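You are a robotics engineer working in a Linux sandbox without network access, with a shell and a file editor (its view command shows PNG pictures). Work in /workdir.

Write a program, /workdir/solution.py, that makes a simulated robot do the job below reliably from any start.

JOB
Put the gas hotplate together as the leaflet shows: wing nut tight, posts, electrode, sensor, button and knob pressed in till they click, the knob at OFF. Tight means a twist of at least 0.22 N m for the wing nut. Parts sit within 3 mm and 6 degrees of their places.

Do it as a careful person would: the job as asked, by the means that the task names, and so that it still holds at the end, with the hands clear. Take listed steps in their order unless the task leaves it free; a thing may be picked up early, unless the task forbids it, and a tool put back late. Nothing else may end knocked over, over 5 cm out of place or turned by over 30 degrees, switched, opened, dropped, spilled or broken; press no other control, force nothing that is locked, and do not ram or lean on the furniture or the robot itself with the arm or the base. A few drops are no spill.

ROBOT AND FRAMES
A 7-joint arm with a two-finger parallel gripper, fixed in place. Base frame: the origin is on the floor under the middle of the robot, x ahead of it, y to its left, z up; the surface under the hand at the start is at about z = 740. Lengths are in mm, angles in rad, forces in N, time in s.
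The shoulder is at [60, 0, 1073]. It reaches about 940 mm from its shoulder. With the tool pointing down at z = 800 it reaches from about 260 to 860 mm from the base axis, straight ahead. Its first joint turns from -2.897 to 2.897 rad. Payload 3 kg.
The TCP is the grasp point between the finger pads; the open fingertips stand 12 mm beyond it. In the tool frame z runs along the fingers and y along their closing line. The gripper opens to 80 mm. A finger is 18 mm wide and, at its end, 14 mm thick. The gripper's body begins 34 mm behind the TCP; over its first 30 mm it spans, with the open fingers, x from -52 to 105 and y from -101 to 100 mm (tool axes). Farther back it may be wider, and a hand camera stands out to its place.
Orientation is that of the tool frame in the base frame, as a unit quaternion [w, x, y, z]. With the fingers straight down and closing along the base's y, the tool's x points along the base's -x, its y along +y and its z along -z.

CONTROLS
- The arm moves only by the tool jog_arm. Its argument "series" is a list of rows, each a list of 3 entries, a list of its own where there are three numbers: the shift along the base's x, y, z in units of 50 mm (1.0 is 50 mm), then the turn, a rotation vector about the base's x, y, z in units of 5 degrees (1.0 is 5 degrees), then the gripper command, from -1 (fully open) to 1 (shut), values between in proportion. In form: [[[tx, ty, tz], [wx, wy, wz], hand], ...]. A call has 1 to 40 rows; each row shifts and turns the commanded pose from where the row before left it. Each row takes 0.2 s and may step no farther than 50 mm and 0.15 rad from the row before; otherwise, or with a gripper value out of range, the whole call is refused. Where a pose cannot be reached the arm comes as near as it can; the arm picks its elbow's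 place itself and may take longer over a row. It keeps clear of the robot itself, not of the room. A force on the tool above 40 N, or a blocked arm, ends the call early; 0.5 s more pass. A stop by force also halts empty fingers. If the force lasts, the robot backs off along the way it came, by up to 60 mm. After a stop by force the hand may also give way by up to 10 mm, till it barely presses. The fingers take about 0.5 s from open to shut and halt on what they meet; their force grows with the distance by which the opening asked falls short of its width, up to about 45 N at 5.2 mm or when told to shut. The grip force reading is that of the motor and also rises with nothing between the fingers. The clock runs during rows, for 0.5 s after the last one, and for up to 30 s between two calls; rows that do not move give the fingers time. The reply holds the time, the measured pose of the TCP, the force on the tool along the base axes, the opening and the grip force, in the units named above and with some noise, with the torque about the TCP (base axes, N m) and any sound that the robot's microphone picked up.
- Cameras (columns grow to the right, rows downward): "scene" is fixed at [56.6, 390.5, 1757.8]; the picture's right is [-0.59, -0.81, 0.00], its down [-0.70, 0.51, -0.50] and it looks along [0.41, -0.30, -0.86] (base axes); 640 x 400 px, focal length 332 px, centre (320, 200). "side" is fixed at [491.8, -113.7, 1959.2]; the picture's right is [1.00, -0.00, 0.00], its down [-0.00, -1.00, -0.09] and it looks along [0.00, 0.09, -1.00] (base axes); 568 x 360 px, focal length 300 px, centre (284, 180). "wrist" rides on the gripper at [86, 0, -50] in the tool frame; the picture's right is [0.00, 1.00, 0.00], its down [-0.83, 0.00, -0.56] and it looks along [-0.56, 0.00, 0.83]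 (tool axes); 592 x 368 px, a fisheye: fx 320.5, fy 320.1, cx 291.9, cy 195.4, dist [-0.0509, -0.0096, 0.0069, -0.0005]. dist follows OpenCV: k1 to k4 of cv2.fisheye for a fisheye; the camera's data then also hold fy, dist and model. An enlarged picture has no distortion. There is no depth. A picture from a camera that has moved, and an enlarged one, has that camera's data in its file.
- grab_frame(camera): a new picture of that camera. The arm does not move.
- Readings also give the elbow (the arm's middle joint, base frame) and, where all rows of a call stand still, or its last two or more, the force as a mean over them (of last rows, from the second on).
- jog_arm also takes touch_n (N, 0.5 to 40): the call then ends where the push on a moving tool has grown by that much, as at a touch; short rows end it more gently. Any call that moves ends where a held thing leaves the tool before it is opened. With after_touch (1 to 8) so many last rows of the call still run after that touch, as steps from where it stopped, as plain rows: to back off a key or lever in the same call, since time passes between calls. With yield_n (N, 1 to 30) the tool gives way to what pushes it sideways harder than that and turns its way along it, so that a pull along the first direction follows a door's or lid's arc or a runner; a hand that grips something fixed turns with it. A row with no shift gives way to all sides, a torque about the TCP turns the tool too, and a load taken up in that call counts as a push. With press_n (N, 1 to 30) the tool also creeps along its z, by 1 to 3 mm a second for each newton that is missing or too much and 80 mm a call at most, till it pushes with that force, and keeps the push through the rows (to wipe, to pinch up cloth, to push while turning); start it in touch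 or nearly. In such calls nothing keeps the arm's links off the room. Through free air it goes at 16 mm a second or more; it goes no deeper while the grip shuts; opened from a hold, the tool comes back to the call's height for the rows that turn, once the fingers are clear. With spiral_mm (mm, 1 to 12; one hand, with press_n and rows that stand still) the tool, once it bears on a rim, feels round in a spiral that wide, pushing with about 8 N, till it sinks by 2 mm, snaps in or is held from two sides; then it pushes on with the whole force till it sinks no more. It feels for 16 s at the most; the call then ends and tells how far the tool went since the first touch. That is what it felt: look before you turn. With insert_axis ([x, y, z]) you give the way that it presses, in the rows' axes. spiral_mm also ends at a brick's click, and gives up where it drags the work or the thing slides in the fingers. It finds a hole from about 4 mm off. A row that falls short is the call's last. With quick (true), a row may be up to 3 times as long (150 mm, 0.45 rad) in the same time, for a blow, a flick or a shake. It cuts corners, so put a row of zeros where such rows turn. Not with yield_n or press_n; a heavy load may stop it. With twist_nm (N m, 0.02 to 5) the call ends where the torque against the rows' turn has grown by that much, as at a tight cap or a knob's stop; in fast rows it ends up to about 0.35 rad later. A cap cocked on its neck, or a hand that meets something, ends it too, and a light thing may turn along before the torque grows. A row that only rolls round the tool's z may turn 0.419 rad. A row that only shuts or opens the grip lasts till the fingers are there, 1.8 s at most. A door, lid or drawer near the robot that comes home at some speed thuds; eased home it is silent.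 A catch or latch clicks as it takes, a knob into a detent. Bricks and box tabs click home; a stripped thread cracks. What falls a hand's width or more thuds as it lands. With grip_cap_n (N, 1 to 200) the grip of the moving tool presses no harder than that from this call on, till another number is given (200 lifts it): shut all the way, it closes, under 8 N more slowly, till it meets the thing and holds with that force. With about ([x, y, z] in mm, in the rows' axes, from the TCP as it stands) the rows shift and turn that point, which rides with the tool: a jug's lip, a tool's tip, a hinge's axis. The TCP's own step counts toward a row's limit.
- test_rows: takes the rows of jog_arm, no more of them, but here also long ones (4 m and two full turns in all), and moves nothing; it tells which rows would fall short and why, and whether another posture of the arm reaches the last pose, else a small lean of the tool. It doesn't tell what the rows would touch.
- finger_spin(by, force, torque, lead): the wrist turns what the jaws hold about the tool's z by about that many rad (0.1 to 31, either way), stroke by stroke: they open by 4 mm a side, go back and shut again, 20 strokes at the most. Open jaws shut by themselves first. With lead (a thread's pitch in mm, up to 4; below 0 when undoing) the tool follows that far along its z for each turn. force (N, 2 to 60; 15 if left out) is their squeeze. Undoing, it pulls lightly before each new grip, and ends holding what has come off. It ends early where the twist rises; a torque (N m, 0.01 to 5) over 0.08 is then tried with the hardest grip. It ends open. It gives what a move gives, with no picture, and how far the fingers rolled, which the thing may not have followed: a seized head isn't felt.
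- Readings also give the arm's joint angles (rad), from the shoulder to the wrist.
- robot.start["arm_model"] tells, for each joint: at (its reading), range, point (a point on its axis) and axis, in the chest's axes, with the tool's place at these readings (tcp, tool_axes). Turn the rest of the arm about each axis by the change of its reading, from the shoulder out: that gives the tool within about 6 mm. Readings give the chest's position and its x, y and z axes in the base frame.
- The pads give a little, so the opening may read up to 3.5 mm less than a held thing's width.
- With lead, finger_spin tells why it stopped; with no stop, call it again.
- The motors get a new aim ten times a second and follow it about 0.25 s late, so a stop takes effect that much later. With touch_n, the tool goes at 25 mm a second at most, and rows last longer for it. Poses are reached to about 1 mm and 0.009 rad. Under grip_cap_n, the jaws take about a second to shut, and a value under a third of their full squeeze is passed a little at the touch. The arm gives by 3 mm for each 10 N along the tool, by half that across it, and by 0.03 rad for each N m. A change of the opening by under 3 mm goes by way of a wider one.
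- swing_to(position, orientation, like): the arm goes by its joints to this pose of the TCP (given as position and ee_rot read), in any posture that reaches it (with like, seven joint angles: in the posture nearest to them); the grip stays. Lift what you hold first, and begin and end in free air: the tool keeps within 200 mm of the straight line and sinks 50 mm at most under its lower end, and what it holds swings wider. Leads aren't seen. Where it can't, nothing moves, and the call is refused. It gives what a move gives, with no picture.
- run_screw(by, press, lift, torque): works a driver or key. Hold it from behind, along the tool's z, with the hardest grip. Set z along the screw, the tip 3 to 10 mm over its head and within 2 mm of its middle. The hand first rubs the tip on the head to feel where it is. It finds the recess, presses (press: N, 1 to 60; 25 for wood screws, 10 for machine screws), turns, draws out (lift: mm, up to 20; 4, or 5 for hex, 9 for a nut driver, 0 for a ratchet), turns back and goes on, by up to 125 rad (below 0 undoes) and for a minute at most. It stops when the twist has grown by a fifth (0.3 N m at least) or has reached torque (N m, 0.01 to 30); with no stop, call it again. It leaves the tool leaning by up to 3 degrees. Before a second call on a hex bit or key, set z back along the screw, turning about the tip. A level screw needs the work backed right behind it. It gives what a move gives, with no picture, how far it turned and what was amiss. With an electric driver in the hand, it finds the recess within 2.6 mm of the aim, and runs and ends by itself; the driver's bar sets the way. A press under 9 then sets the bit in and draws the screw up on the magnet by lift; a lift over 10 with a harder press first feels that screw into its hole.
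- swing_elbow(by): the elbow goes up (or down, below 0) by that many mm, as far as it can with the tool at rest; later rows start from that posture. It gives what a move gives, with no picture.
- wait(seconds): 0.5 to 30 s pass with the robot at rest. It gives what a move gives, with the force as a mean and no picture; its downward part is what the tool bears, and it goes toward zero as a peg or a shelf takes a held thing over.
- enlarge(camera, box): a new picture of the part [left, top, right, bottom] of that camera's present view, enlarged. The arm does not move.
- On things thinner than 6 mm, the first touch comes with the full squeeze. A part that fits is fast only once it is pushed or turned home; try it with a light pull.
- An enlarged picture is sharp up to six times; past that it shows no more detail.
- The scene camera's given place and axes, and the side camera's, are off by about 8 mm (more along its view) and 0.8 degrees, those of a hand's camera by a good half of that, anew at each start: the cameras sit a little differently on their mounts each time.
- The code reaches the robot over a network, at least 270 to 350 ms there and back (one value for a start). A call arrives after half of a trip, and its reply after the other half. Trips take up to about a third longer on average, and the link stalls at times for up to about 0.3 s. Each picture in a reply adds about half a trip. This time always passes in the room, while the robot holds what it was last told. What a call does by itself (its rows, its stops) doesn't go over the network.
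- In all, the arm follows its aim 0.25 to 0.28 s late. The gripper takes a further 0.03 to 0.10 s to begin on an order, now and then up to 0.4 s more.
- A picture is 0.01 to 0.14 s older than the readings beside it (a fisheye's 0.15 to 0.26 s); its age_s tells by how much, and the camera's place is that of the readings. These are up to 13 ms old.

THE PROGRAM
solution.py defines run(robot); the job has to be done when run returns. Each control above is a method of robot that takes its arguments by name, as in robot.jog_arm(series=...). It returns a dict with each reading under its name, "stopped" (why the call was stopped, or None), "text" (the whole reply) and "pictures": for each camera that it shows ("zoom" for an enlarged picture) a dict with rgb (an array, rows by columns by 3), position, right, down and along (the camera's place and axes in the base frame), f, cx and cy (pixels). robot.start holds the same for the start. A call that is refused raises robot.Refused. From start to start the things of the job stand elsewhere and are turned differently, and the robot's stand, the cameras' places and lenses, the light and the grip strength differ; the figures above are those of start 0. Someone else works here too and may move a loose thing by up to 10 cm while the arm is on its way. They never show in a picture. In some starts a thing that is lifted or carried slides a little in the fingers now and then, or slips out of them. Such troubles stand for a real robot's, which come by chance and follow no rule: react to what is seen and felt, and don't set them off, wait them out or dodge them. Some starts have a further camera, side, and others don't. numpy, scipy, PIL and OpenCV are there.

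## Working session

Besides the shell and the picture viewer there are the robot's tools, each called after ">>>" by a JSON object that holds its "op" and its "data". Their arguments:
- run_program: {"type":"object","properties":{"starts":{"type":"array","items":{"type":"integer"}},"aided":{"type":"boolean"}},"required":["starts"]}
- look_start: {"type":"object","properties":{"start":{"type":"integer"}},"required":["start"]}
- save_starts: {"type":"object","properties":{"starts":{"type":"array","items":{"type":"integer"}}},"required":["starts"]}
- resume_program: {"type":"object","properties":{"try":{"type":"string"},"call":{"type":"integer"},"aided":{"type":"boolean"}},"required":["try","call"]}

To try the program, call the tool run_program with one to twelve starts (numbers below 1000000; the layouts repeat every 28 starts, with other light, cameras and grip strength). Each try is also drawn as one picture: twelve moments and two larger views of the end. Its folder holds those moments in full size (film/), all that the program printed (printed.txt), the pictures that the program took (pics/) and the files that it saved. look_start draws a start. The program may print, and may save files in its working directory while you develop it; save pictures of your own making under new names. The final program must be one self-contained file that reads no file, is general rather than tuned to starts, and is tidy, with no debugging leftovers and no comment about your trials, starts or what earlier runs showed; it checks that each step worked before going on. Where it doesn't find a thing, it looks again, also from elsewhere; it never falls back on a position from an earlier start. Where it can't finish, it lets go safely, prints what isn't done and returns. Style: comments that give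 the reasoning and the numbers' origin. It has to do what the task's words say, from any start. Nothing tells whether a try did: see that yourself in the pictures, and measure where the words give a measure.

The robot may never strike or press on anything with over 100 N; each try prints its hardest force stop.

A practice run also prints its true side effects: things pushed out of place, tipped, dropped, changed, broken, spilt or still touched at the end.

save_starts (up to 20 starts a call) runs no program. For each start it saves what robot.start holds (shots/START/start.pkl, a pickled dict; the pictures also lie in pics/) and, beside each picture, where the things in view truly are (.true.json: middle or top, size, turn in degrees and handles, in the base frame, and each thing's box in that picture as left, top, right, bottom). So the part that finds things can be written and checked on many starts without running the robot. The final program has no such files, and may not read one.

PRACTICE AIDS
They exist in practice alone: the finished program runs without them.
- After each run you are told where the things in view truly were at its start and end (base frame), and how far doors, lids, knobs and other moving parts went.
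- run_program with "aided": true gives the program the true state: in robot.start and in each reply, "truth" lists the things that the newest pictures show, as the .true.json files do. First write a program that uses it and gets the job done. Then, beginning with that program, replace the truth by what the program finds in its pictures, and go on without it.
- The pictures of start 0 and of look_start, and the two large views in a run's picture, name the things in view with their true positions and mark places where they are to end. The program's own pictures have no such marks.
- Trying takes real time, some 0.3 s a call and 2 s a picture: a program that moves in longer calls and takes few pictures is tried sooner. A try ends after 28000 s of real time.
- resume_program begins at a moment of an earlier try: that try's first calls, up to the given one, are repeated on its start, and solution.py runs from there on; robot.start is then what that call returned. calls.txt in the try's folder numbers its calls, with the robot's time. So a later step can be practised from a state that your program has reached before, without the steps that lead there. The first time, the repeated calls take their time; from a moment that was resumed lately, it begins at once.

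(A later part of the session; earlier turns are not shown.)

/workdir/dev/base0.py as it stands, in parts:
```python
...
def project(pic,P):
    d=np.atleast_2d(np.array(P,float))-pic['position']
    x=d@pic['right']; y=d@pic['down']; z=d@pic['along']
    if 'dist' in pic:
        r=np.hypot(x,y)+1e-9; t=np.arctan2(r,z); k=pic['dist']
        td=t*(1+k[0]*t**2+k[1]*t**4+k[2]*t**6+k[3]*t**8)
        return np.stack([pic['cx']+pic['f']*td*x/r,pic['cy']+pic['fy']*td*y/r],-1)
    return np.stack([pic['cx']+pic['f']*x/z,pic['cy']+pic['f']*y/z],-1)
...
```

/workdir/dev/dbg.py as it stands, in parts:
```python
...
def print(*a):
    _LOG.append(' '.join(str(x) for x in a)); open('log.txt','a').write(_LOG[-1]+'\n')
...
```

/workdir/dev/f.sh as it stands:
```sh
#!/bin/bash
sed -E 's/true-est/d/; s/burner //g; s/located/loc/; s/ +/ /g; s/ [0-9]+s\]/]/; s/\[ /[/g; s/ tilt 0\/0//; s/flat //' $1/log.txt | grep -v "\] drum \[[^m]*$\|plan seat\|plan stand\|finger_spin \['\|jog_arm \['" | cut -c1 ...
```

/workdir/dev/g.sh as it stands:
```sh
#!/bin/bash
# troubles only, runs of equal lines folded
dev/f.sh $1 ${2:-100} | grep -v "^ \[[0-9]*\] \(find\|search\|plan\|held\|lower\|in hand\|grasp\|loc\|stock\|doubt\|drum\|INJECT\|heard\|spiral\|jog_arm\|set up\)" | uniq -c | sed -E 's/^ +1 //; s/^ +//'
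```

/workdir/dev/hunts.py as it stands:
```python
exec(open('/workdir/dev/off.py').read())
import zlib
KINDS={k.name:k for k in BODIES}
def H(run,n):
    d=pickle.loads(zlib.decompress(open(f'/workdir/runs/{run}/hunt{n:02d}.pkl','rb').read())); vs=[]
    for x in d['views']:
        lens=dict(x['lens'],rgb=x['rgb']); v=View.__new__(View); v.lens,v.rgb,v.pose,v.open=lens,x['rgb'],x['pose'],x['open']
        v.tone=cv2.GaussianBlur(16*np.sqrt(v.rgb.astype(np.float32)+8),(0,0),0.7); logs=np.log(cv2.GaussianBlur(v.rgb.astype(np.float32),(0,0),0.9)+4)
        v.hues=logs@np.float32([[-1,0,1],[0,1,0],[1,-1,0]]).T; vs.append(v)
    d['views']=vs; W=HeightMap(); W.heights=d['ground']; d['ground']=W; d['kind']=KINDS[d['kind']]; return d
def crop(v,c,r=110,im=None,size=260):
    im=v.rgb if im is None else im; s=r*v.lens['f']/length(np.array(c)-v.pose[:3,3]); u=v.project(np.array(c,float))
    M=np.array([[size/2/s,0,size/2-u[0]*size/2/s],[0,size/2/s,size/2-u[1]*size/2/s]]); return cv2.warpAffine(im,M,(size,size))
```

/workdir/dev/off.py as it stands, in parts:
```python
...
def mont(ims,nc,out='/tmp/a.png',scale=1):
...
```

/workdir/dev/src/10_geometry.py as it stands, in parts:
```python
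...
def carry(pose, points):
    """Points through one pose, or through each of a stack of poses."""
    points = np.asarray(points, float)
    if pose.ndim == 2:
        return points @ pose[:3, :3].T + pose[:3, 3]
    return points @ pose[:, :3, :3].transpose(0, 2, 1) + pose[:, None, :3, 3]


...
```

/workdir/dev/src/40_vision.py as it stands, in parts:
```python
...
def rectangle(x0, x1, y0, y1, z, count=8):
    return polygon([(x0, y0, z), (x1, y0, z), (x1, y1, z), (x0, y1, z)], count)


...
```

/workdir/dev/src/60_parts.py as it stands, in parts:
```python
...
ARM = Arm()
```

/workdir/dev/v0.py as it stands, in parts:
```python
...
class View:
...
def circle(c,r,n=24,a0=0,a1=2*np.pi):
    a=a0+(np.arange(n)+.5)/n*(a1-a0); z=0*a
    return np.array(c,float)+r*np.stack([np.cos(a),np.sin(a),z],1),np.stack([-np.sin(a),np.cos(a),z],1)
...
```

```bash
cd /workdir; cat dev/src/80_moves.py
```

```text
# ---------------------------------------------------------------- picking up and putting down

# A grip is the tool's pose on the part. It is taken at pose, in the posture start, and brings the part to
# target, in the posture end.
Transfer = namedtuple("Transfer", "cost grip pose start target end opening askew", defaults=(80, False))
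Drag = namedtuple("Drag", "cost pose start shift")

SLIDE = 5.5  # how far a part may slide down between the pads and still be held


def tip_depth(lean):
    """How far the lowest corner of a leaning finger lies below the TCP."""
    return 12 * np.cos(np.radians(lean)) + 9 * abs(np.sin(np.radians(lean)))


def grips_from_above(height, yaws=range(0, 360, 15), leans=(0,)):
    """Tool poses in a part's frame, each with a cost; a lean gains reach but is second best."""
    return [(move(z=height + tip_depth(lean) - 12) @ pointing_down(yaw, lean), abs(lean) / 6)
            for lean in leans for yaw in yaws]


def any_way_round(pose, step=15):
    return np.array([pose @ turn(Z, yaw) for yaw in range(0, 360, step)])


class Mover:
    """Carries parts from where they lie to where they are wanted."""

    def __init__(self, hand, eye, scene):
        self.hand, self.eye, self.scene = hand, eye, scene
        self.held = self.grip = self.origin = None
        self.failures = []  # poses of the tool at which a grip came to nothing

    def obstacles(self, part):
        """The map without the part itself; only an arm's spigot can be in the hand's way."""
        world = self.scene.map(but=part)
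        if part.kind is ARM:
            world.add(carry(part.pose, ARM.spigot))
        return world

    def plan(self, part, grips, width, targets, surcharge=0.0):
        """The easiest pair of a grip and a target, or None if the hand has no room for any."""
        grips, costs = map(np.array, zip(*grips))
        world, poses = self.obstacles(part), part.pose @ grips
        starts, effort = self.hand.rate(world, poses, width + 9)
        best = self.pair(part, grips, poses, starts, costs + effort, width, targets, surcharge)[0]
        return best and best._replace(opening=self.room_to_open(world, best.pose, width))

    def pair(self, part, grips, poses, starts, costs, width, targets, surcharge):
        """Adds to each grip's cost that of its easiest target; returns the best transfer and its grip's index."""
        world, best, index = self.scene.map(but=part), None, None
        costs = costs + 0.2 * length(starts - self.hand.q)
        for failure in self.failures:  # the same grip would most likely fail in the same way
            costs += 4 * ((length(poses[:, :3, 3] - failure[:3, 3]) < 8) & (abs(poses[:, :3, 1] @ failure[:3, 1]) > 0.93))
        for k in np.argsort(costs)[:60]:
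            if not costs[k] + np.min(surcharge) + 0.7 < (best.cost if best else np.inf):
                break
            ends, total = self.hand.rate(world, targets @ grips[k], width + 9)
            total += costs[k] + surcharge + 0.15 * length(ends - starts[k])
            j = total.argmin()
            if total[j] < (best.cost if best else np.inf):
                best, index = Transfer(total[j], grips[k], poses[k], starts[k], targets[j], ends[j]), k
        return best, index

    def arrange(self, part, grips, width, targets, surcharge=0.0):
        """The plan for a part; one that is hemmed in is drawn clear instead, and has to be measured again."""
        transfer = self.plan(part, grips, width, targets, surcharge)
        if transfer is None and not (part.kind in PEGS and tilt_of(part.pose) < 45):
            self.drag(part, self.plan_drag(part, grips, width, targets, surcharge))
            raise Trouble(f"the {part.kind.name} was hemmed in, and has been drawn clear")
        return transfer

    def free_shifts(self, part, world):
        """Straight ways along which a part can slide without climbing anything or falling far."""
        shifts = np.array([(*polar(distance, bearing), 0) for distance in (12, 24, 38, 54, 72, 92, 120, 160, 220)
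                           for bearing in range(0, 360, 8)])
        solid = carry(part.pose, part.kind.solid[::len(part.kind.solid) // 200])
        ways = solid + np.linspace(0, 1, 24)[:, None, None, None] * shifts[:, None]
        buried = (ways[..., 2] < world.under(ways) - 3).mean(-1)
        middles = ways.mean(2)
        fall = world.under(middles[0]) - world.under(middles).min(0)
        return shifts[(buried.max(0) < buried[0] + 0.006) & (fall < 10) & self.scene.on_table(middles[-1], 20)]

    def fingertip_poses(self, part):
        """Poses of the shut fingertips on top of a part, each with a cost: flat on it, or with one edge."""
        body, alone = BODIES[part.kind], HeightMap()
        alone.add(carry(part.pose, part.kind.solid))
        spots = [body.middle] + [spot for spot in body.core[::2] if 8 < length(spot - body.middle) < 25]
        touches = [(0, x, y) for x, y in ((0, 0), (7, 0), (-7, 0), (0, 10), (0, -10))]
        touches += [(lean, -9 * np.sign(lean), 0) for lean in (20, -20, 35, -35, 48)]
        poses, costs = map(np.array, zip(*(
            (move(*carry(part.pose, spot)) @ pointing_down(yaw, lean) @ move(-x, -y, -12),
             abs(lean) / 20 + 0.5 * bool(x or y) + length(spot - body.middle) / 15)
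            for spot in spots for lean, x, y in touches for yaw in range(0, 360, 15))))
        poses[:, 2, 3] -= alone.headroom(carry(poses, finger_points(0)), 2)
        return poses, costs

    def plan_drag(self, part, grips, width, targets, surcharge=0.0):
        """The best way to draw a part to where one of the grips has room, or None."""
        hand, world, pose = self.hand, self.scene.map(but=part), part.pose
        holds, tolls = map(np.array, zip(*grips))

        def promise(shift):
            poses = move(*shift) @ pose @ holds
            stretch = np.maximum(40 - hand.kin.spare_reach(poses), 0) ** 2 / 100
            return (tolls + stretch + world.crowding(poses, width + 9)).min() + length(shift) / 40

        tips, costs = self.fingertip_poses(part)
        starts, effort = hand.rate(world, tips, 0)
        order = np.argsort(costs + effort)[:min(150, np.isfinite(effort).sum())]
        tips, starts, costs = tips[order], starts[order], (costs + effort)[order]
        shifts, drags = self.free_shifts(part, world) if len(order) else [], []
        for hope, shift in sorted(((promise(shift), shift) for shift in shifts), key=lambda s: s[0])[:40]:
            if len(drags) == 4 or np.isinf(hope):
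                break
            ends, solved = hand.kin.solve(move(*shift) @ tips, starts, 15, 0)
            shares = np.linspace(1, 0, int(length(shift) / 15) + 2, endpoint=False)
            total = costs + np.max([world.crowding(move(*share * shift) @ tips, 0) for share in shares], 0)
            total[~solved | np.isinf(hand.kin.strain(ends))] = np.inf
            if np.isfinite(total.min()):
                part.pose, k = move(*shift) @ pose, total.argmin()
                transfer, part.pose = self.plan(part, grips, width, targets, surcharge), pose
                if transfer:
                    drags.append(Drag(transfer.cost + total[k] / 2 + length(shift) / 40, tips[k], starts[k], shift))
        return min(drags, key=lambda drag: drag.cost, default=None)

    def drag(self, part, drag):
        """The pads grip far better than the table does, so a light press on a part's top takes it along."""
        if drag is None:
            raise Trouble(f"the hand has no room to take the {part.kind.name}")
        hand = self.hand
        hand.set_opening(0)
        self.hover(self.scene.map(), drag.pose, drag.start, 20)
        if abs(self.lower(drag.pose, 2, beyond=7, step=1.5)) < 6:
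            hand.rise(-1.8, step=1, settle=1)  # the arm gives 3 mm for each 10 N
            hand.go(move(*drag.shift) @ hand.aim, step=4, touch_n=10)
            part.pose = move(*drag.shift) @ part.pose
        hand.rise(50, step=8)

    def plan_askew(self, part, width, targets, surcharge):
        """For an arm or a fallen peg that cannot be drawn clear either: the fingers come down askew and off centre.

        Shutting then sweeps the bar to the middle and into line, from up to about 60 degrees off.
        Few such poses are free, so the best of many random ones are improved step by step.
        """
        if part.kind is ARM:
            roll = ARM.uppermost(part.pose)
            to_bar, half, half_length = turn(X, roll), ARM.half_height(roll), 49
        else:
            body = BODIES[part.kind]
            to_bar, half, half_length = move(*body.middle) @ turn(Y, -90), body.thickness, np.ptp(body.core) / 2 + 4
        bar, kin = part.pose @ to_bar, self.hand.kin
        world, others = self.scene.map(), self.scene.map(but=part)
        outline = carry(inverse(to_bar), part.kind.solid[::40])

        def build(choices):
            place, skew, pitch, tip, offset, lift, opening, side = choices.T
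            poses, grips = np.tile(np.eye(4), (2, len(choices), 1, 1))
            for stack, angles in ((poses, (skew + 180 * (side > 0), pitch, tip)),
                                  (grips, (180 * (side > 0), pitch, 0 * tip))):
                stack[:, :3, :3] = Rotation.from_euler("ZYX", np.stack(angles, 1), True).as_matrix() * [-1, 1, -1]
            slope = np.abs(poses[:, 2, 1])
            height = tip_depth(pitch) + slope * (opening / 2 + 14) + lift - half
            poses[:, :3, 3] = grips[:, :3, 3] = np.stack([place, 0 * place, height], 1)
            poses[:, :2, 3] += (offset * (opening / 2 - 8))[:, None] * poses[:, :2, 1]
            bite = 2 * half - lift - slope * (opening / 2 + 20)  # how far the higher pad reaches down the bar
            touch = np.abs(place) + 9 / np.cos(np.radians(skew)) + 6 * np.abs(np.tan(np.radians(skew)))
            swept = carry(bar @ poses @ inverse(grips), outline + 3 * Z)
            cost = (np.abs(skew) / 25 + np.abs(offset) * opening / 30 + np.abs(tip) / 8 + np.abs(pitch) / 40
                    + np.maximum(8 - bite, 0) ** 2 / 4 + np.maximum(touch + 7 - half_length, 0) ** 2 / 20
                    + 100 * (swept[..., 2] < others.under(swept)).mean(1))
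            shutting = np.concatenate([finger_points(opening * share, TIP) for share in (0, 0.33, 0.66)], 1)
            cost += 20 * ~others.clears(carry(bar @ poses, shutting), 0, 0)
            return bar @ poses, to_bar @ grips, opening, cost

        def score(choices):
            poses, _, opening, cost = build(choices)
            fingers, palm = carry(poses, finger_points(opening)[:, ::2]), carry(poses, PALM[::2])
            margins = (fingers, 2, 1, 10), (fingers, 4, 1, 2), (palm, 6, 3, 10), (palm, 10, 7, 3)
            for points, aside, above, toll in margins:
                lack = np.maximum(above - world.headroom(points, aside), 0)
                cost += toll * ((lack > 0) + lack / 50)
            spare = kin.spare_reach(poses)
            return cost + np.maximum(30 - spare, 0) ** 2 / 80 + 15 * (spare < 7)

        low = np.array([5 - half_length, -66, -50, -10, -1, 1.5, 20, -1])
        high = np.array([half_length - 5, 66, 50, 10, 1, 7, 80, 1])
        choices = np.random.uniform(low, high, (16, 1000, 8))
        choices = np.concatenate([batch[np.argsort(score(batch))[:8]] for batch in choices])
        for spread in np.geomspace(0.15, 0.02, 20):
            noise = np.random.normal(0, spread, (8, *choices.shape)) * (np.arange(8) > 0)[:, None, None]
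            trials = np.clip(choices + noise * (high - low), low, high)
            scores = score(trials.reshape(-1, 8)).reshape(8, -1)
            choices = trials[scores.argmin(0), np.arange(len(choices))]
        poses, grips, openings, costs = build(choices)
        starts, effort = self.hand.rate(world, poses, openings)
        best, k = self.pair(part, grips, poses, starts, np.where(costs < 20, costs + effort, np.inf),
                            width, targets, surcharge)
        return best and best._replace(opening=openings[k], askew=True)

    @staticmethod
    def room_to_open(world, pose, width):
        """The widest of a few openings that crowds the fingers no more than the narrowest."""
        openings = np.minimum(width + np.array([26, 18, 13, 9]), 80)
        return openings[world.crowding(np.array([pose] * 4), openings).argmin()]

    def hover(self, world, pose, q, height):
        above = move(z=height) @ pose
        self.hand.travel(world, above, self.hand.kin.solve(above[None], q[None], 10, 0)[0][0])

    def grasp(self, part, transfer, width):
        """Comes down on a part and shuts; the width read shows whether it is between the pads."""
        hand, pose = self.hand, transfer.pose
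        hand.set_opening(transfer.opening)
        self.hover(self.scene.map(), pose, transfer.start, 55)
        if not self.scene.still_there(part):
            raise Trouble(f"the {part.kind.name} has been moved")
        if not hand.go(pose, step=6, touch_n=5):
            self.failures.append(pose)
            raise Trouble(f"the fingers met something at the {part.kind.name}")
        # Shutting centres the part between the pads and squares it to them; the rest of the offset stays.
        shift, spin = difference(inverse(pose) @ hand.pose, np.eye(4))
        self.grip = transfer.grip @ move(shift[0], 0, shift[2]) @ turn(Y, spin[1])
        if transfer.askew:  # a gentle pinch shoves nothing aside; the full squeeze comes above the drum's rim
            hand.set_opening(0, grip_cap_n=6)
            hand.rise(90 if hand.width > width - 2 else 0, step=6)
        hand.set_opening(0, grip_cap_n=200)
        if abs(hand.width - width) > 2:
            self.scene.misses += [part.centre] * part.rough * (2 if hand.width < 4 else 1)
            self.failures.append(pose)
            hand.go(pose, step=6, touch_n=3)
            hand.set_opening(transfer.opening)
            raise Trouble(f"the fingers missed the {part.kind.name}")
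        self.held, self.origin = part, (pose, transfer.start)
        # It may slide down in the fingers, or swing down where it is pinched near one end.
        solid = carry(inverse(self.grip), part.kind.solid[::23])
        hand.load = np.vstack([solid + 10 * Z] + [move(z=length(solid).max())[None, :3, 3]] * transfer.askew)
        hand.held_width = hand.width
        self.scene.parts.remove(part)

    def fetch(self, part, transfer, width, height):
        """Picks a part up and holds it this high over its target; returns the tool's pose at the target."""
        if transfer is None:
            raise Trouble(f"the hand has no room to take the {part.kind.name}")
        self.grasp(part, transfer, width)
        if not transfer.askew:
            self.hand.reach(move(z=25) @ self.hand.aim, step=5)
        goal = transfer.target @ self.grip
        # The part may have slid down in the fingers, so the last 25 mm go by touch.
        self.hover(self.scene.map(), goal, transfer.end, height + 25)
        self.lower(move(z=height) @ goal, 3, beyond=0, step=5)
        return goal

    def lower(self, goal, force, beyond=3, step=2):
        """Goes down till the force has grown by that much; returns how far above goal that was."""
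        self.hand.go(move(z=-beyond) @ goal, step=step, touch_n=force)
        return self.hand.pose[2, 3] - goal[2, 3]

    def feel_for_hole(self, goal, force):
        """Lets the robot search in a spiral with what bears on a rim; returns the height left."""
        self.hand.go(self.hand.aim, settle=6, press_n=force, spiral_mm=5, insert_axis=[0, 0, -1])
        return self.hand.pose[2, 3] - goal[2, 3]

    def insert(self, goal, forces):
        """Lowers a part that may rub in its hole, or miss it by a little; True if it is home.

        A part that has slid down in the fingers is home that much sooner, and firm there.
        """
        before = np.inf
        for force in forces:
            gap = self.lower(goal, force)
            if gap < 1.2 or (gap < SLIDE and before - gap < 0.6):
                return True
            before = gap
        return gap < SLIDE or self.feel_for_hole(goal, forces[-1]) < SLIDE

    def feel_height(self, top, force=2):
        """Touches a level surface with the shut fingertips; returns how far above that pose it lies."""
        hand, world = self.hand, self.scene.map()
        grips, costs = map(np.array, zip(*grips_from_above(12, leans=(0, 20, -20))))
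        q, effort = hand.rate(world, move(z=3) @ top @ grips, 0)
        k = (costs + effort + 0.5 * length(q - hand.q)).argmin()
        hand.set_opening(0)
        self.hover(world, top @ grips[k], q[k], 16)
        gap = self.lower(top @ grips[k], force, beyond=4 + force, step=1.5)
        hand.rise(force + 2, step=1.5)
        hand.rise(25, step=12)
        return gap

    def let_go(self, pose, width, fitted=False, rough=False):
        """Opens, rises clear and notes that the part now lies at this pose."""
        part, hand = self.held, self.hand
        part.pose, part.fitted, part.rough, self.held = pose, fitted, rough, None
        hand.release(self.room_to_open(self.scene.map(), hand.pose, width))
        self.scene.parts.append(part)
        hand.rise(55, step=12)

    def recover(self):
        """After trouble: puts back what is held, or else sets it down; and brings the hand clear."""
        hand = self.hand
        with suppress(Trouble):
            if hand.load is not None:
                pose, q = self.origin
                self.failures.append(pose)
                hand.rise(25, step=8)
                self.hover(self.scene.map(), pose, q, 25)
                self.lower(pose, 3, step=4)
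                return self.let_go(pose @ inverse(self.grip), hand.width, rough=self.held.rough)
        with suppress(Trouble):
            if hand.load is not None:
                hand.rise(TABLE - hand.pose[2, 3], step=4, touch_n=3)
        if self.held is not None:
            part = Part(self.held.kind, hand.pose @ inverse(self.grip), fallen=True)
            stops = int(length((hand.last_held - part.centre)[:2]) / 150 + 1.5)
            part.trail = list(np.linspace(part.centre, hand.last_held, stops)[1:])
            self.scene.parts.append(part)
        self.held = None
        hand.release(max(hand.opening, min(hand.width + 10, 80)))
        hand.rise(70, step=12)
```

```bash
cd /workdir; cat dev/off.py; cat > /tmp/a1.py <<'E'
exec(open('/workdir/dev/hunts.py').read())
ims=[]
for n in (115,127):
    d=pickle.loads(zlib.decompress(open(f'/workdir/runs/042_start15/still{n:04d}.pkl','rb').read()))
    x=d['views'][0]; lens=dict(x['lens'],rgb=x['rgb']); v=View.__new__(View); v.lens,v.rgb,v.pose,v.open=lens,x['rgb'],x['pose'],x['open']
    im=v.rgb.copy()
    for p in v.project(carry(d['pose'],np.vstack([rectangle(-48.5,48.5,-7,7,4,12)[:,:3],ARM.PORTS[::4,:3]]))): cv2.circle(im,(int(p[0]),int(p[1])),1,(255,0,0),-1)
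    ims.append(im); print(d['pose'].round(2),d['ok'])
d=H('042_start15',2)
ims+=[v.rgb for v in d['views']]
d=H('042_start15',1)
ims+=[v.rgb for v in d['views']][:1]
mont(ims)
E
python3 /tmp/a1.py
```

```text
import glob,pickle,time,types,sys
from PIL import Image
exec(''.join(open(f).read() for f in sorted(glob.glob('/workdir/dev/src/*.py'))))
np.set_printoptions(precision=1,suppress=True,linewidth=200)
LOGS={int(f.split('start')[1].split('/')[0]):f for f in glob.glob('/workdir/runs/0[12][09]_start*/log.pkl')}
def mkview(d,mount): return View(d['picture'],mount,types.SimpleNamespace(pose=d['pose'],width=d['width']))
def load(n):
    L=pickle.load(open(LOGS[n],'rb'))
    for k in L:
        if isinstance(L[k],list) and k!='truth': L[k]=[mkview(d,L['mount']) for d in L[k]]
    return L
def mont(ims,nc,out='/tmp/a.png',scale=1):
    ims=[np.clip(i,0,255).astype(np.uint8) for i in ims]
    if scale!=1: ims=[cv2.resize(i,None,fx=scale,fy=scale,interpolation=cv2.INTER_AREA) for i in ims]
    h=max(i.shape[0] for i in ims); w=max(i.shape[1] for i in ims)
    W=np.zeros((h*((len(ims)+nc-1)//nc),w*nc,3),np.uint8)
    for k,i in enumerate(ims):
        if i.ndim==2: i=np.dstack([i]*3)
        W[k//nc*h:k//nc*h+i.shape[0],k%nc*w:k%nc*w+i.shape[1]]=i
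    Image.fromarray(W).save(out)
def draw(v,outline,pose,im=None,col=(255,0,255)):
    im=v.rgb.copy() if im is None else im
    for u in v.project(carry(pose,outline(carry(inverse(pose),v.pose[:3,3]))[:,:3])):
        if np.abs(u).max()<5000: cv2.circle(im,(int(round(u[0]*16)),int(round(u[1]*16))),14,col,-1,cv2.LINE_AA,4)
    return im
def fit_shape(inst,make,par,slack=FLAT,sigmas=(4,3,2,1.5,1,1,.7,.7),free=None,tint=None):
    """inst: list of [views,pose]; make(par)->outline"""
    par=dict(par); keys=free or list(par)
    for sg in sigmas:
        H=np.eye(len(keys))*.3; g=np.zeros(len(keys)); sup=[]
        for it in inst:
            it[1],s=fit(it[0],make(par),it[1],slack,(sg,sg),tint); sup.append(s)
            for v in it[0]:
                e=carry(inverse(it[1]),v.pose[:3,3]); m=make(par)(e); P=carry(it[1],m[:,:3])
                px,n,off,w,seen=v.edges(P,m[:,3:]@it[1][:3,:3].T,np.ceil(2.5*sg+1),tint); J=[]
                for k in keys:
                    m2=make({**par,k:par[k]+.01})(e)
                    J.append(((v.project(carry(it[1],m2[:,:3]))[seen]-px)*n).sum(1)*100 if len(m2)==len(m) else 0*n[:,0])
                J=np.array(J).T; near=w*np.exp(-.5*(off/sg)**2); M=near.sum(1); t=(near*off).sum(1)/(M+1e-9); W=M/(M+.15)
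                H+=(J.T*W)@J; g+=(J.T*W)@t
        for k,d in zip(keys,np.linalg.solve(H,g)): par[k]+=d
    print({k:round(float(x),2) for k,x in par.items()},np.round(sup,2).tolist()); return par
def close(L,name): return [(k,L[k],[t for t in L['truth'] if tuple(t['centre'])==k[2]][0]) for k in L if isinstance(k,tuple) and name in k[1]]

def tpose(t,z=None): return upright(*t['centre'][:2],TABLE if z is None else z,t['yaw'])
def ortho(views,frame,xs,ys,cell,z):
    x,y=np.meshgrid(np.arange(*xs,cell),np.arange(*ys,cell)); acc=0;ws=0
    for v in views:
        px=v.project(carry(frame,np.stack([x,y,0*x+z],-1))); c=v.sample(v.rgb,px).astype(float); s=v.sample(v.open,px)>0; e=carry(inverse(frame),v.pose[:3,3])
        w=s*np.exp(-np.hypot(x-e[0],y-e[1])/15); acc=acc+c*w[...,None]; ws=ws+w
    return (acc/(ws[...,None]+1e-30))[::-1]
[[   0.    -1.     0.   533.2]
 [   1.     0.     0.  -293.2]
 [  -0.     0.     1.   767.6]
 [   0.     0.     0.     1. ]] False
[[   0.    -1.     0.   533.2]
 [   1.     0.     0.  -293.2]
 [  -0.     0.     1.   767.3]
 [   0.     0.     0.     1. ]] TrueTraceback (most recent call last):
  File "/tmp/a1.py", line 13, in <module>
    mont(ims)
    ~~~~^^^^^
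TypeError: mont() missing 1 required positional argument: 'nc'
```

```bash
cd /workdir; sed -i 's/mont(ims)/mont(ims,3,scale=0.8)/' /tmp/a1.py; python3 /tmp/a1.py >/dev/null
```

```text
(no output)
```

View /tmp/a.png

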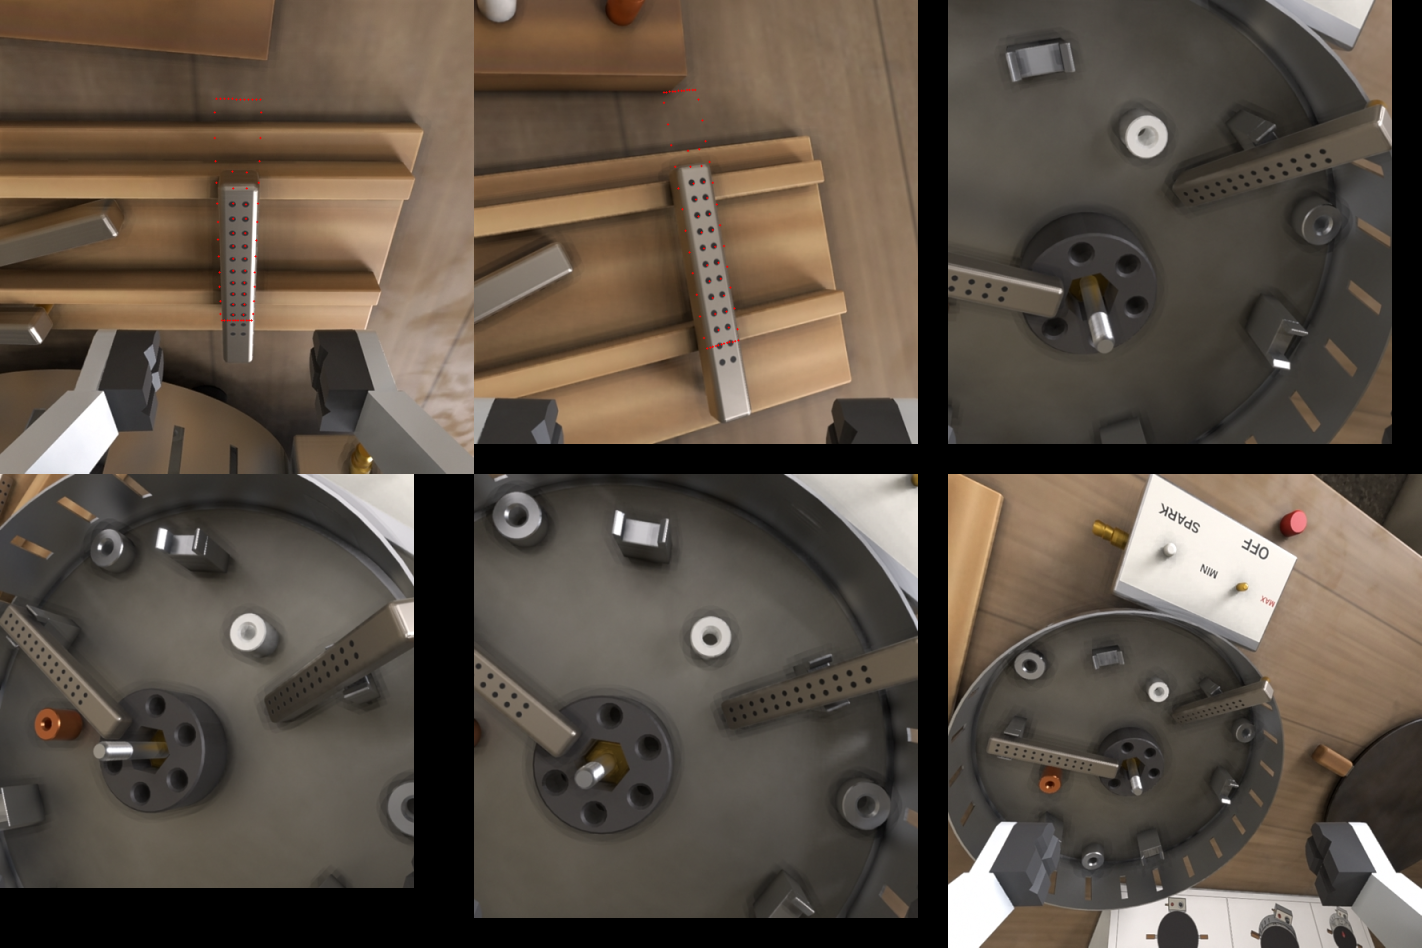

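```bash
cd /workdir; cat dev/src/40_vision.py dev/src/50_drum.py; ls -la runs/0[12][09]_start*/log.pkl; cat /tmp/t3.py
```

```text
# ---------------------------------------------------------------- pictures and outline fitting

class View:
    """One wrist picture, with the camera's pose corrected for how it sits on its mount."""

    def __init__(self, picture, mount, hand):
        # Beyond about twice the camera's own scale, an enlargement only makes edges softer.
        scale = min(1, np.ceil(640 / picture["f"] * 16) / 16)
        self.lens = {key: value * scale if key in ("f", "cx", "cy") else value for key, value in picture.items()}
        self.rgb = cv2.resize(np.asarray(picture["rgb"]), None, fx=scale, fy=scale, interpolation=cv2.INTER_AREA)
        # The square root evens out contrast between dark and bright parts.
        self.tone = cv2.GaussianBlur(16 * np.sqrt(self.rgb.astype(np.float32) + 8), (0, 0), 0.7)
        logs = np.log(cv2.GaussianBlur(self.rgb.astype(np.float32), (0, 0), 0.9) + 4)
        # Coolness, brightness and redness; ratios of colours are the same in light and in shadow.
        self.hues = logs @ np.float32([[-1, 0, 1], [0, 1, 0], [1, -1, 0]]).T
        u, _, vt = np.linalg.svd(np.array([picture["right"], picture["down"], picture["along"]]).T)
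        self.nominal = move(*picture["position"])
        self.nominal[:3, :3] = u @ vt
        self.pose = self.nominal @ mount
        self.tool = hand.pose
        self.open = np.zeros(self.rgb.shape[:2], np.uint8)
        self.open[3:-3, 3:-3] = 1
        for finger in np.split(finger_points(hand.width - 2) * [1.15, 1.03, 1], 2):
            self.hide(carry(hand.pose, finger))

    def hide(self, points):
        """Marks what these points enclose in the picture as not to be trusted."""
        hull = cv2.convexHull(np.rint(np.clip(self.project(points), -3000, 3000)).astype(np.int32))
        cv2.fillConvexPoly(self.open, hull, 0)

    def project(self, points):
        x, y, z = np.moveaxis((points - self.pose[:3, 3]) @ self.pose[:3, :3], -1, 0)
        lens = self.lens
        if "dist" in lens:
            radius = np.hypot(x, y) + 1e-9
            angle = np.minimum(np.arctan2(radius, z), 1.5)
            scale = angle * np.polyval([*lens["dist"][::-1], 1], angle ** 2) / radius
        else:
            scale = 1 / np.maximum(z, 1e-3)
        return np.stack([lens["cx"] - 0.5 + lens["f"] * scale * x,
                         lens["cy"] - 0.5 + lens.get("fy", lens["f"]) * scale * y], -1)

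    def sample(self, image, pixels):
        flat = np.clip(pixels, -9, 2000).astype(np.float32).reshape(-1, pixels.shape[-2], 2)
        found = cv2.remap(image, flat, None, cv2.INTER_LINEAR, borderMode=cv2.BORDER_REPLICATE)
        return found.reshape(pixels.shape[:-1] + image.shape[2:])

    def colours(self, points):
        """Coolness, brightness and redness at these points, and which of them are in view."""
        pixels = self.project(points)
        return self.sample(self.hues, pixels), self.sample(self.open, pixels) > 0

    def edges(self, points, tangents, reach, tint):
        """Edges across an outline: its pixels and normals, and each edge's offset and weight.

        With a tint (weights for the hues), only edges with more of that on their left count.
        """
        pixels = self.project(points)
        along = unit(self.project(points + 0.3 * tangents) - pixels)
        normals = along[:, ::-1] * [-1, 1]
        steps = np.arange(-reach - 1, reach + 1.01, 0.5)
        across = pixels[:, None] + steps[:, None] * normals[:, None]
        image = self.tone if tint is None else self.hues
        profile = sum(self.sample(image, across + k * along[:, None]) for k in (-1.2, 0, 1.2)) / 3
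        fall = profile[:, :-2] - profile[:, 2:]
        slope = length(fall) if tint is None else np.maximum(300 * fall @ tint, 0)
        before, here, after = slope[:, :-2], slope[:, 1:-1], slope[:, 2:]
        peak = (here > before) & (here >= after)
        offsets = steps[2:-2] + peak * 0.25 * (before - after) / np.minimum(before - 2 * here + after, -1e-6)
        # Slopes under 12 levels a pixel are mostly grain of the wood or of the picture.
        weights = peak * here ** 2 / (here ** 2 + 12 ** 2) * np.sqrt(here / 30)
        seen = self.sample(self.open, pixels) > 0
        return pixels[seen], normals[seen], offsets[seen], weights[seen], seen


# Tints: what sets a thing off from the wooden table.
STEEL, DARK, GREY, WARM, BRASS, RED, BRIGHT = np.float32(
    [(1, 0.3, 0), (1, -0.3, 0), (1, 0, 0), (-1, 0, 0), (-0.7, 0.1, -0.6), (0, 0, 0.7), (0, 0.7, 0)])


def circle(x, y, z, radius, count=24, first=0.0, last=360.0):
    """An outline: rows of a point and its tangent."""
    angles = np.radians(first + (np.arange(count) + 0.5) / count * (last - first))
    cos, sin, zero = np.cos(angles), np.sin(angles), 0 * angles
    return np.stack([x + radius * cos, y + radius * sin, z + zero, -sin, cos, zero], 1)


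def segment(start, end, count=8):
    start, end = np.asarray(start, float), np.asarray(end, float)
    share = (np.arange(count)[:, None] + 0.5) / count
    return np.hstack([start + share * (end - start), np.tile(unit(end - start), (count, 1))])


def polygon(corners, count=8):
    return np.vstack([segment(a, b, count) for a, b in zip(corners, np.roll(corners, -1, 0))])


def rectangle(x0, x1, y0, y1, z, count=8):
    return polygon([(x0, y0, z), (x1, y0, z), (x1, y1, z), (x0, y1, z)], count)


def silhouette(eye, radius, low, high, foot=True):
    """An upright cylinder as seen from the eye, anticlockwise: its two flanks and its ends."""
    bearing, distance = np.degrees(np.arctan2(eye[1], eye[0])), np.hypot(eye[0], eye[1])
    half = np.degrees(np.arccos(min(radius / distance, 1)))
    near, far = (bearing - half, bearing + half), (bearing + half, bearing + 360 - half)
    parts = [circle(0, 0, high, radius, 12, *(far if eye[2] > high else near[::-1]))]
    if distance > 1.5 * radius and distance > 0.1 * eye[2]:
        left, right = (polar(radius, side) for side in near)
        parts += [segment((*right, low), (*right, high)), segment((*left, high), (*left, low))]
        if foot:
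            parts.append(circle(0, 0, low, radius, 8, *(near if eye[2] > low else far[::-1])))
    return np.vstack(parts)


def placed(pose, outline):
    return np.hstack([carry(pose, outline[:, :3]), outline[:, 3:] @ pose[:3, :3].T])


def behind_box(eye, points, low, high):
    """Which points does a box hide from the eye?"""
    with np.errstate(divide="ignore", invalid="ignore"):
        hits = (np.array([low, high])[:, None] - points) / (eye - points)
    return np.maximum(hits.min(0).max(1), 0) < np.minimum(hits.max(0).min(1), 1)


FLAT = (30, 30, 0.01, 0.01, 0.01, 20)  # how far a thing lying on a known level may differ from the guess
FINE = (6, 4, 2.5, 1.5, 1, 0.7)


def fit(views, outline, pose, slack=FLAT, sigmas=FINE, tint=None, mount=None):
    """Moves a pose until its outline lies on edges in all views.

    outline(eye) gives the edges that can be seen from there, in the thing's own frame.
    Each point is drawn to the edges within about sigma pixels, with sigma shrinking.
    Returns the pose and the share of the outline that found an edge; with a mount
    given, that is adjusted as well and returned third.
    """
    spread = np.r_[slack, (8, 8, 8, 1, 1, 1)][:6 if mount is None else 12]
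    total, support = np.zeros(len(spread)), 0.0
    for sigma in sigmas:
        rows = []
        for view in views:
            points, tangents = np.hsplit(placed(pose, outline(carry(inverse(pose), view.pose[:3, 3]))), 2)
            pixels, normals, offsets, weights, seen = view.edges(points, tangents, np.ceil(2.5 * sigma + 1), tint)
            points = points[seen]
            pull = np.stack([((view.project(points + 0.1 * axis) - pixels) * normals).sum(1) * 10
                             for axis in (X, Y, Z)], 1)
            frames = [(pose, 1)] + ([] if mount is None else [(view.pose, -1)])
            jac = [sign * part @ frame[:3, :3] for frame, sign in frames
                   for part in (pull, np.radians(np.cross(points - frame[:3, 3], pull)))]
            rows.append((np.hstack(jac), offsets, weights))
        jac, offsets, weights = (np.concatenate(part) for part in zip(*rows))
        if len(jac) < 8:
            support = 0.0
            break
        change = np.zeros(len(spread))
        for _ in range(6):
            near = weights * np.exp(-0.5 * ((offsets - (jac @ change)[:, None]) / sigma) ** 2)
            mass = near.sum(1)
            target, trust = (near * offsets).sum(1) / (mass + 1e-9), mass / (mass + 0.15)
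            normal = (jac.T * trust) @ jac / sigma ** 2 + np.diag(spread ** -2.0)
            change = np.linalg.solve(normal, (jac.T * trust) @ target / sigma ** 2 - total / spread ** 2)
        total, support, pose = total + change, trust.mean(), pose @ twist(change)
        if mount is not None:
            mount = mount @ twist(change[6:])
            for view in views:
                view.pose = view.nominal @ mount
    return (pose, support) if mount is None else (pose, support, mount)


def spot(view, shape, tint, yaws, centre, reach, cell=2.0, least=0.33):
    """Poses near centre where a level outline lies on edges of its tint, the best first.

    The picture is redrawn as if seen from straight above, at the outline's height, and the
    outline is laid on it everywhere, at each of the yaws.
    """
    steps = np.arange(-reach, reach + cell, cell)
    x, y = np.meshgrid(centre[0] + steps, centre[1] + steps)
    hues, seen = view.colours(np.stack([x, y, np.full(x.shape, TABLE + shape[0, 2])], -1))
    shade = cv2.GaussianBlur(hues @ tint, (0, 0), 0.9)
    slopes = np.array([cv2.Sobel(shade, -1, 1, 0), cv2.Sobel(shade, -1, 0, 1)]) / 8
    slopes *= ndimage.binary_erosion(seen, iterations=2) / np.hypot(np.hypot(*slopes), 0.03)
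    scores = []
    for yaw in yaws:
        rows = placed(turn(Z, yaw), shape)
        index = np.rint(rows[:, :2] / cell).astype(int)
        half = np.abs(index).max(0)
        score = 0
        for slope, inward in zip(slopes, (-rows[:, 4], rows[:, 3])):
            kernel = np.zeros(2 * half[::-1] + 1, np.float32)
            np.add.at(kernel, tuple((index + half).T[::-1]), inward / len(rows))
            score = score + cv2.filter2D(slope, -1, kernel, borderType=cv2.BORDER_CONSTANT)
        scores.append(score)
    best, which = np.max(scores, 0), np.argmax(scores, 0)
    peaks = np.nonzero((best >= ndimage.maximum_filter(best, int(24 / cell))) & (best > least))
    found = [(best[k], upright(x[k], y[k], TABLE, yaws[which[k]])) for k in zip(*peaks)]
    return sorted(found, key=lambda f: -f[0])


# The wrist camera in the tool frame, from the task's figures.
CAMERA = move(86, 0, -50) @ turn(Y, -34.15) @ turn(Z, 90)


class Eye:
    """Takes wrist pictures from chosen sides."""

    def __init__(self, hand):
        self.hand = hand
        self.mount = np.eye(4)

    def picture(self, target=None, radius=None):
        """The whole picture, or an enlarged one that holds a ball of that radius round the target."""
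        robot = self.hand.robot
        if target is None:
            return View(robot.grab_frame(camera="wrist")["pictures"]["wrist"], self.mount, self.hand)
        lens = robot.start["pictures"]["wrist"]
        x, y, z = carry(inverse(self.hand.pose @ CAMERA @ self.mount), target)
        scale = lens["f"] * np.arctan2(np.hypot(x, y), z) / (np.hypot(x, y) + 1e-9)
        height, width = lens["rgb"].shape[:2]
        half = int(np.clip(lens["f"] * np.arctan2(radius, length(np.array([x, y, z]))), 50, height // 2 - 1))
        u = int(np.clip(lens["cx"] + scale * x, half, width - half))
        v = int(np.clip(lens["cy"] + scale * y, half, height - half))
        reply = robot.enlarge(camera="wrist", box=[u - half, v - half, u + half, v + half])
        return View(reply["pictures"]["zoom"], self.mount, self.hand)

    def aim(self, world, target, distance, sides, yaws=range(0, 360, 20), blind=False):
        """Points the camera at the target from the first of these sides that is easy and has a free view.

        A side is a bearing and a tilt off the vertical. Returns the one taken.
        """
        best = None
        for rank, (bearing, tilt) in enumerate(sides):
            frame = move(*target) @ turn((*polar(1, bearing + 90), 0), tilt)
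            if not (blind or world.clears(carry(frame, np.outer(np.arange(30, distance, 4), Z)), 4, 0)):
                continue
            back = move(*(-CAMERA[:3, 3] - distance * CAMERA[:3, 2]))
            poses = np.array([frame @ pointing_down(yaw, 34.15) @ back for yaw in yaws])
            q, cost = self.hand.kin.postures(poses)
            cost += 0.5 * length(q - self.hand.q) + rank
            for k in np.argsort(cost):
                if cost[k] < (best[0] if best else np.inf) and self.hand.path_is_free(world, q[k], q[k]):
                    best = cost[k], poses[k], q[k], (bearing, tilt)
            if best and best[0] < rank + 2.5:
                break
        if not best:
            raise Trouble("the camera cannot be brought there")
        self.hand.travel(world, best[1], best[2])
        return best[3]


# ---------------------------------------------------------------- the drum
# Sizes of all parts were measured in close-ups. The drum's frame stands on the table under
# its stud, with x pointing away from the control box; heights count from the table.

WHITE_SOCKET, COPPER_SOCKET = polar(72, 180), polar(72, -60)
POST_SOCKETS = [polar(118, bearing) for bearing in (0, -120, 120)]
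ARM_BEARINGS = (30, -30, 90, -90, 150, -150)
SPARK_STEM, VALVE_SHAFT = (-172.5, -34.0), (-172.5, 25.0)
RIM = circle(0, 0, 77, 133.5, 72)
PANEL = rectangle(-211.5, -142.2, -61.5, 61.5, 59.2, 12)


def drum_outline(eye):
    """Rim, control panel and the mouths of those sockets that the wall does not hide."""
    parts = [circle(*WHITE_SOCKET, 40.4, 9, 16), circle(*WHITE_SOCKET, 39.9, 3.5, 10),
             circle(*COPPER_SOCKET, 40.4, 9, 16), circle(*COPPER_SOCKET, 39.9, 2.5, 10)]
    for socket in POST_SOCKETS:
        parts += [circle(*socket, 34, 11, 16), circle(*socket, 33.5, 4.1, 10)]
    inside = np.vstack(parts + [PANEL])
    at_rim = inside[:, :3] + (eye - inside[:, :3]) * (77 - inside[:, 2:3]) / (eye[2] - inside[:, 2:3])
    visible = (length(at_rim[:, :2]) < 133) == (length(inside[:, :2]) < 133)
    return np.vstack([inside[visible], RIM[::2]])


def spot_drum(view):
    """The drum in a wide picture: a rim-sized ring with a white panel beside it; or None."""
    panel = shell((-203, -53, 59), (-150, 53, 59), 12)
    found = []
    for _, guess in spot(view, circle(0, 0, 77, 133.5, 200), GREY, [0], (600, 0), 800, 2.5, 0.15)[:6]:
        poses = np.array([guess @ turn(Z, yaw) for yaw in range(0, 360, 2)])
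        hues, seen = view.colours(carry(poses, panel))
        whiteness = ndimage.gaussian_filter1d((hues @ [1, 1, 0] * seen).mean(1), 1.5, mode="wrap")
        found.append(fit([view], drum_outline, poses[whiteness.argmax()], sigmas=(3, 2, 1.5, 1, 0.7)))
    pose, support = max(found, key=lambda f: f[1], default=(None, 0))
    return pose if support > 0.4 else None


def column(radius, low, high, inner=0.0):
    """Points on an upright cylinder, or on a tube."""
    points = shell((-radius, -radius, low), (radius, radius, high), 1.4)
    points[:, :2] *= np.minimum(1, radius / (length(points[:, :2]) + 1e-9))[:, None]
    return points[length(points[:, :2]) >= inner]


# Wall, floor, stud, control box, gas nipple, saddles, sockets and stems.
DRUM_SOLID = np.vstack(
    [column(136, 78, 78, 132), column(133, 23, 23), column(5, 88, 88),
     shell((-212, -62, 60), (-130, 62, 60), 1.4), shell((-172, -86, 45), (-158, -60, 45), 1.4)]
    + [carry(turn(Z, bearing), shell((94, -13, 66), (108, 13, 66), 1.4)) for bearing in ARM_BEARINGS]
    + [column(10, 42, 42) + (*socket, 0) for socket in (WHITE_SOCKET, COPPER_SOCKET)]
    + [column(11, 36, 36) + (*socket, 0) for socket in POST_SOCKETS]
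    + [column(5, 73, 73) + (*stem, 0) for stem in (SPARK_STEM, VALVE_SHAFT)])
# The rim and the panel's edges, which shine like steel bars.
DRUM_EDGES = [np.vstack([circle(0, 0, 77, radius, 2, first, first + 20)[:, :3] for radius in (131, 137)])
              for first in range(0, 360, 10)] + [shell((-214, -64, 59), (-138, 64, 61), 200)]
DRUM_HULLS = (np.vstack([circle(0, 0, z, 137, 40)[:, :3] for z in (10, 79)]),
              shell((-214, -64, 15), (-130, 64, 61), 200), shell((-174, -90, 28), (-156, -60, 47), 200))


-rw-r--r-- 1 agent agent 36512922 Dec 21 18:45 runs/019_start3/log.pkl
-rw-r--r-- 1 agent agent 35460990 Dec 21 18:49 runs/020_start0/log.pkl
-rw-r--r-- 1 agent agent 35460990 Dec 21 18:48 runs/020_start1/log.pkl
-rw-r--r-- 1 agent agent 35460990 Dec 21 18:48 runs/020_start10/log.pkl
-rw-r--r-- 1 agent agent 36512922 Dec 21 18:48 runs/020_start2/log.pkl
-rw-r--r-- 1 agent agent 34806782 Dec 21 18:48 runs/020_start5/log.pkl
-rw-r--r-- 1 agent agent 35858714 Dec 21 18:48 runs/020_start7/log.pkl
-rw-r--r-- 1 agent agent 34152574 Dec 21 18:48 runs/020_start9/log.pkl
exec(open('/workdir/dev/hunts.py').read())
NM={'plate':'crepe'}
for a in sys.argv[1:]:
  run,ns=a.split(':')
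  for n in map(int,ns.split(',')):
    d=H(run,n); k=d['kind']; B=BODIES[k]; t0=time.time()
    dark=d.get('dark',np.array([d['drum'][:2,3],carry(d['drum'],(12,397,0))[:2]]))
    F=B.find(d['views'],d['ground'],dark,d['centre'],d['reach'],d['seats']); f=F[0]; c=carry(f[1],B.middle)
    t=min(d['truth'],key=lambda t:length(t['centre']-c),default=None)
    other=[g[0] for g in F if length(carry(g[1],B.middle)-c)>12]
    print(run,n,k.name,d['reach'],'%.2f next %.2f'%(f[0],max(other+[0])),'tilt %.0f'%tilt_of(f[1]),(t['tilt'],np.array(t['centre'])-c) if t else '','%.0fs'%(time.time()-t0))
```

```bash
cd /workdir; dev/g.sh runs/042_start14 120 | grep -v "press\|plate at"; dev/f.sh runs/042_start14 100 | grep "find\|DROP" | awk '{printf "%s | ", $0} NR%3==0{print ""}' | sed 's/find //g; s/arm //g'
```

```text
survey: done
hub: done
arm 1: done
arm 2: the part slipped out of the fingers
[150] DROP arm hand [5. 395. 58.] from [6. 395. 33.]
[172] swing_to STOPPED the held thing left the tool; the commanded pose is now the measured one
arm 2: the part slipped out of the fingers
[172] DROP arm hand [-0. -66. 180.] from [6. 394. 33.]
arm 2: done
arm 3: done
arm 4: done
[357] drag arm cost 7.1 tilt 0 [23. -30.3 -0. ]
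[368] drag arm cost 18.7 tilt 0 [-5.9 -119.9 0. ]
arm 5: the part slipped out of the fingers
[402] DROP arm hand [7. 390. 55.] from [7. 390. 30.]
[455] swing_to STOPPED the held thing left the tool; the commanded pose is now the measured one
arm 5: the part slipped out of the fingers
[455] DROP arm hand [-52. -27. 179.] from [8. 390. 34.]
[527] swing_to STOPPED the held thing left the tool; the commanded pose is now the measured one
arm 5: the part slipped out of the fingers
[527] DROP arm hand [-45. 361. 127.] from [7. 391. 30.]
[581] swing_to STOPPED the held thing left the tool; the commanded pose is now the measured one
arm 5: the part slipped out of the fingers
[581] DROP arm hand [-38. 381. 130.] from [-37. 381. 80.]
!!! OVER BUDGET
[672] end cpu 345 mem 312
 [150] DROP hand [5. 395. 58.] from [6. 395. 33.] |  [172] DROP hand [-0. -66. 180.] from [6. 394. 33.] |  [193] 1 120 3 0.24 [33. -212. 27.]  | 
 [200] 2 20 3 0.27 [21. -213. 27.]  |  [207] 3 20 3 0.17 [11. -53. 72.]  |  [214] 4 120 3 0.19 [12. -32. 66.]  | 
 [221] 5 120 3 0.69 [48. 249. 23.]  |  [228] 6 20 3 0.43 [49. 250. 19.]  |  [235] 7 20 3 0.64 [47. 250. 18.]  | 
 [402] DROP hand [7. 390. 55.] from [7. 390. 30.] |  [455] DROP hand [-52. -27. 179.] from [8. 390. 34.] |  [476] 8 120 3 0.09 [7. -56. 78.]  | 
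 [483] 9 120 3 0.60 [46. 227. 20.]  |  [490] 10 20 3 0.55 [48. 227. 12.]  |  [497] 11 20 3 0.50 [48. 228. 14.]  | 
 [504] 12 20 3 0.48 [49. 227. 15.]  |  [527] DROP hand [-45. 361. 127.] from [7. 391. 30.] |  [581] DROP hand [-38. 381. 130.] from [-37. 381. 80.] | 
 [602] 13 120 3 0.31 [21. 539. 30.]  |  [609] 14 20 3 0.19 [25. 546. 25.]  |  [616] 15 120 3 0.27 [-38. 378. 64.]  | 
 [623] 16 20 3 0.09 [-33. 408. 57.]  |  [630] 17 20 3 0.18 [25. 544. 24.]  |  [637] 18 120 3 0.44 [-36. 390. 63.]  | 
 [644] 19 20 3 0.07 [-31. 415. 66.]  |  [651] 20 20 3 0.20 [-11. 234. 12.]  |  [658] 21 120 3 0.10 [-41. 432. 20.]  | 
 [665] 22 120 3 0.22 [-42. 257. 44.]  | 
```

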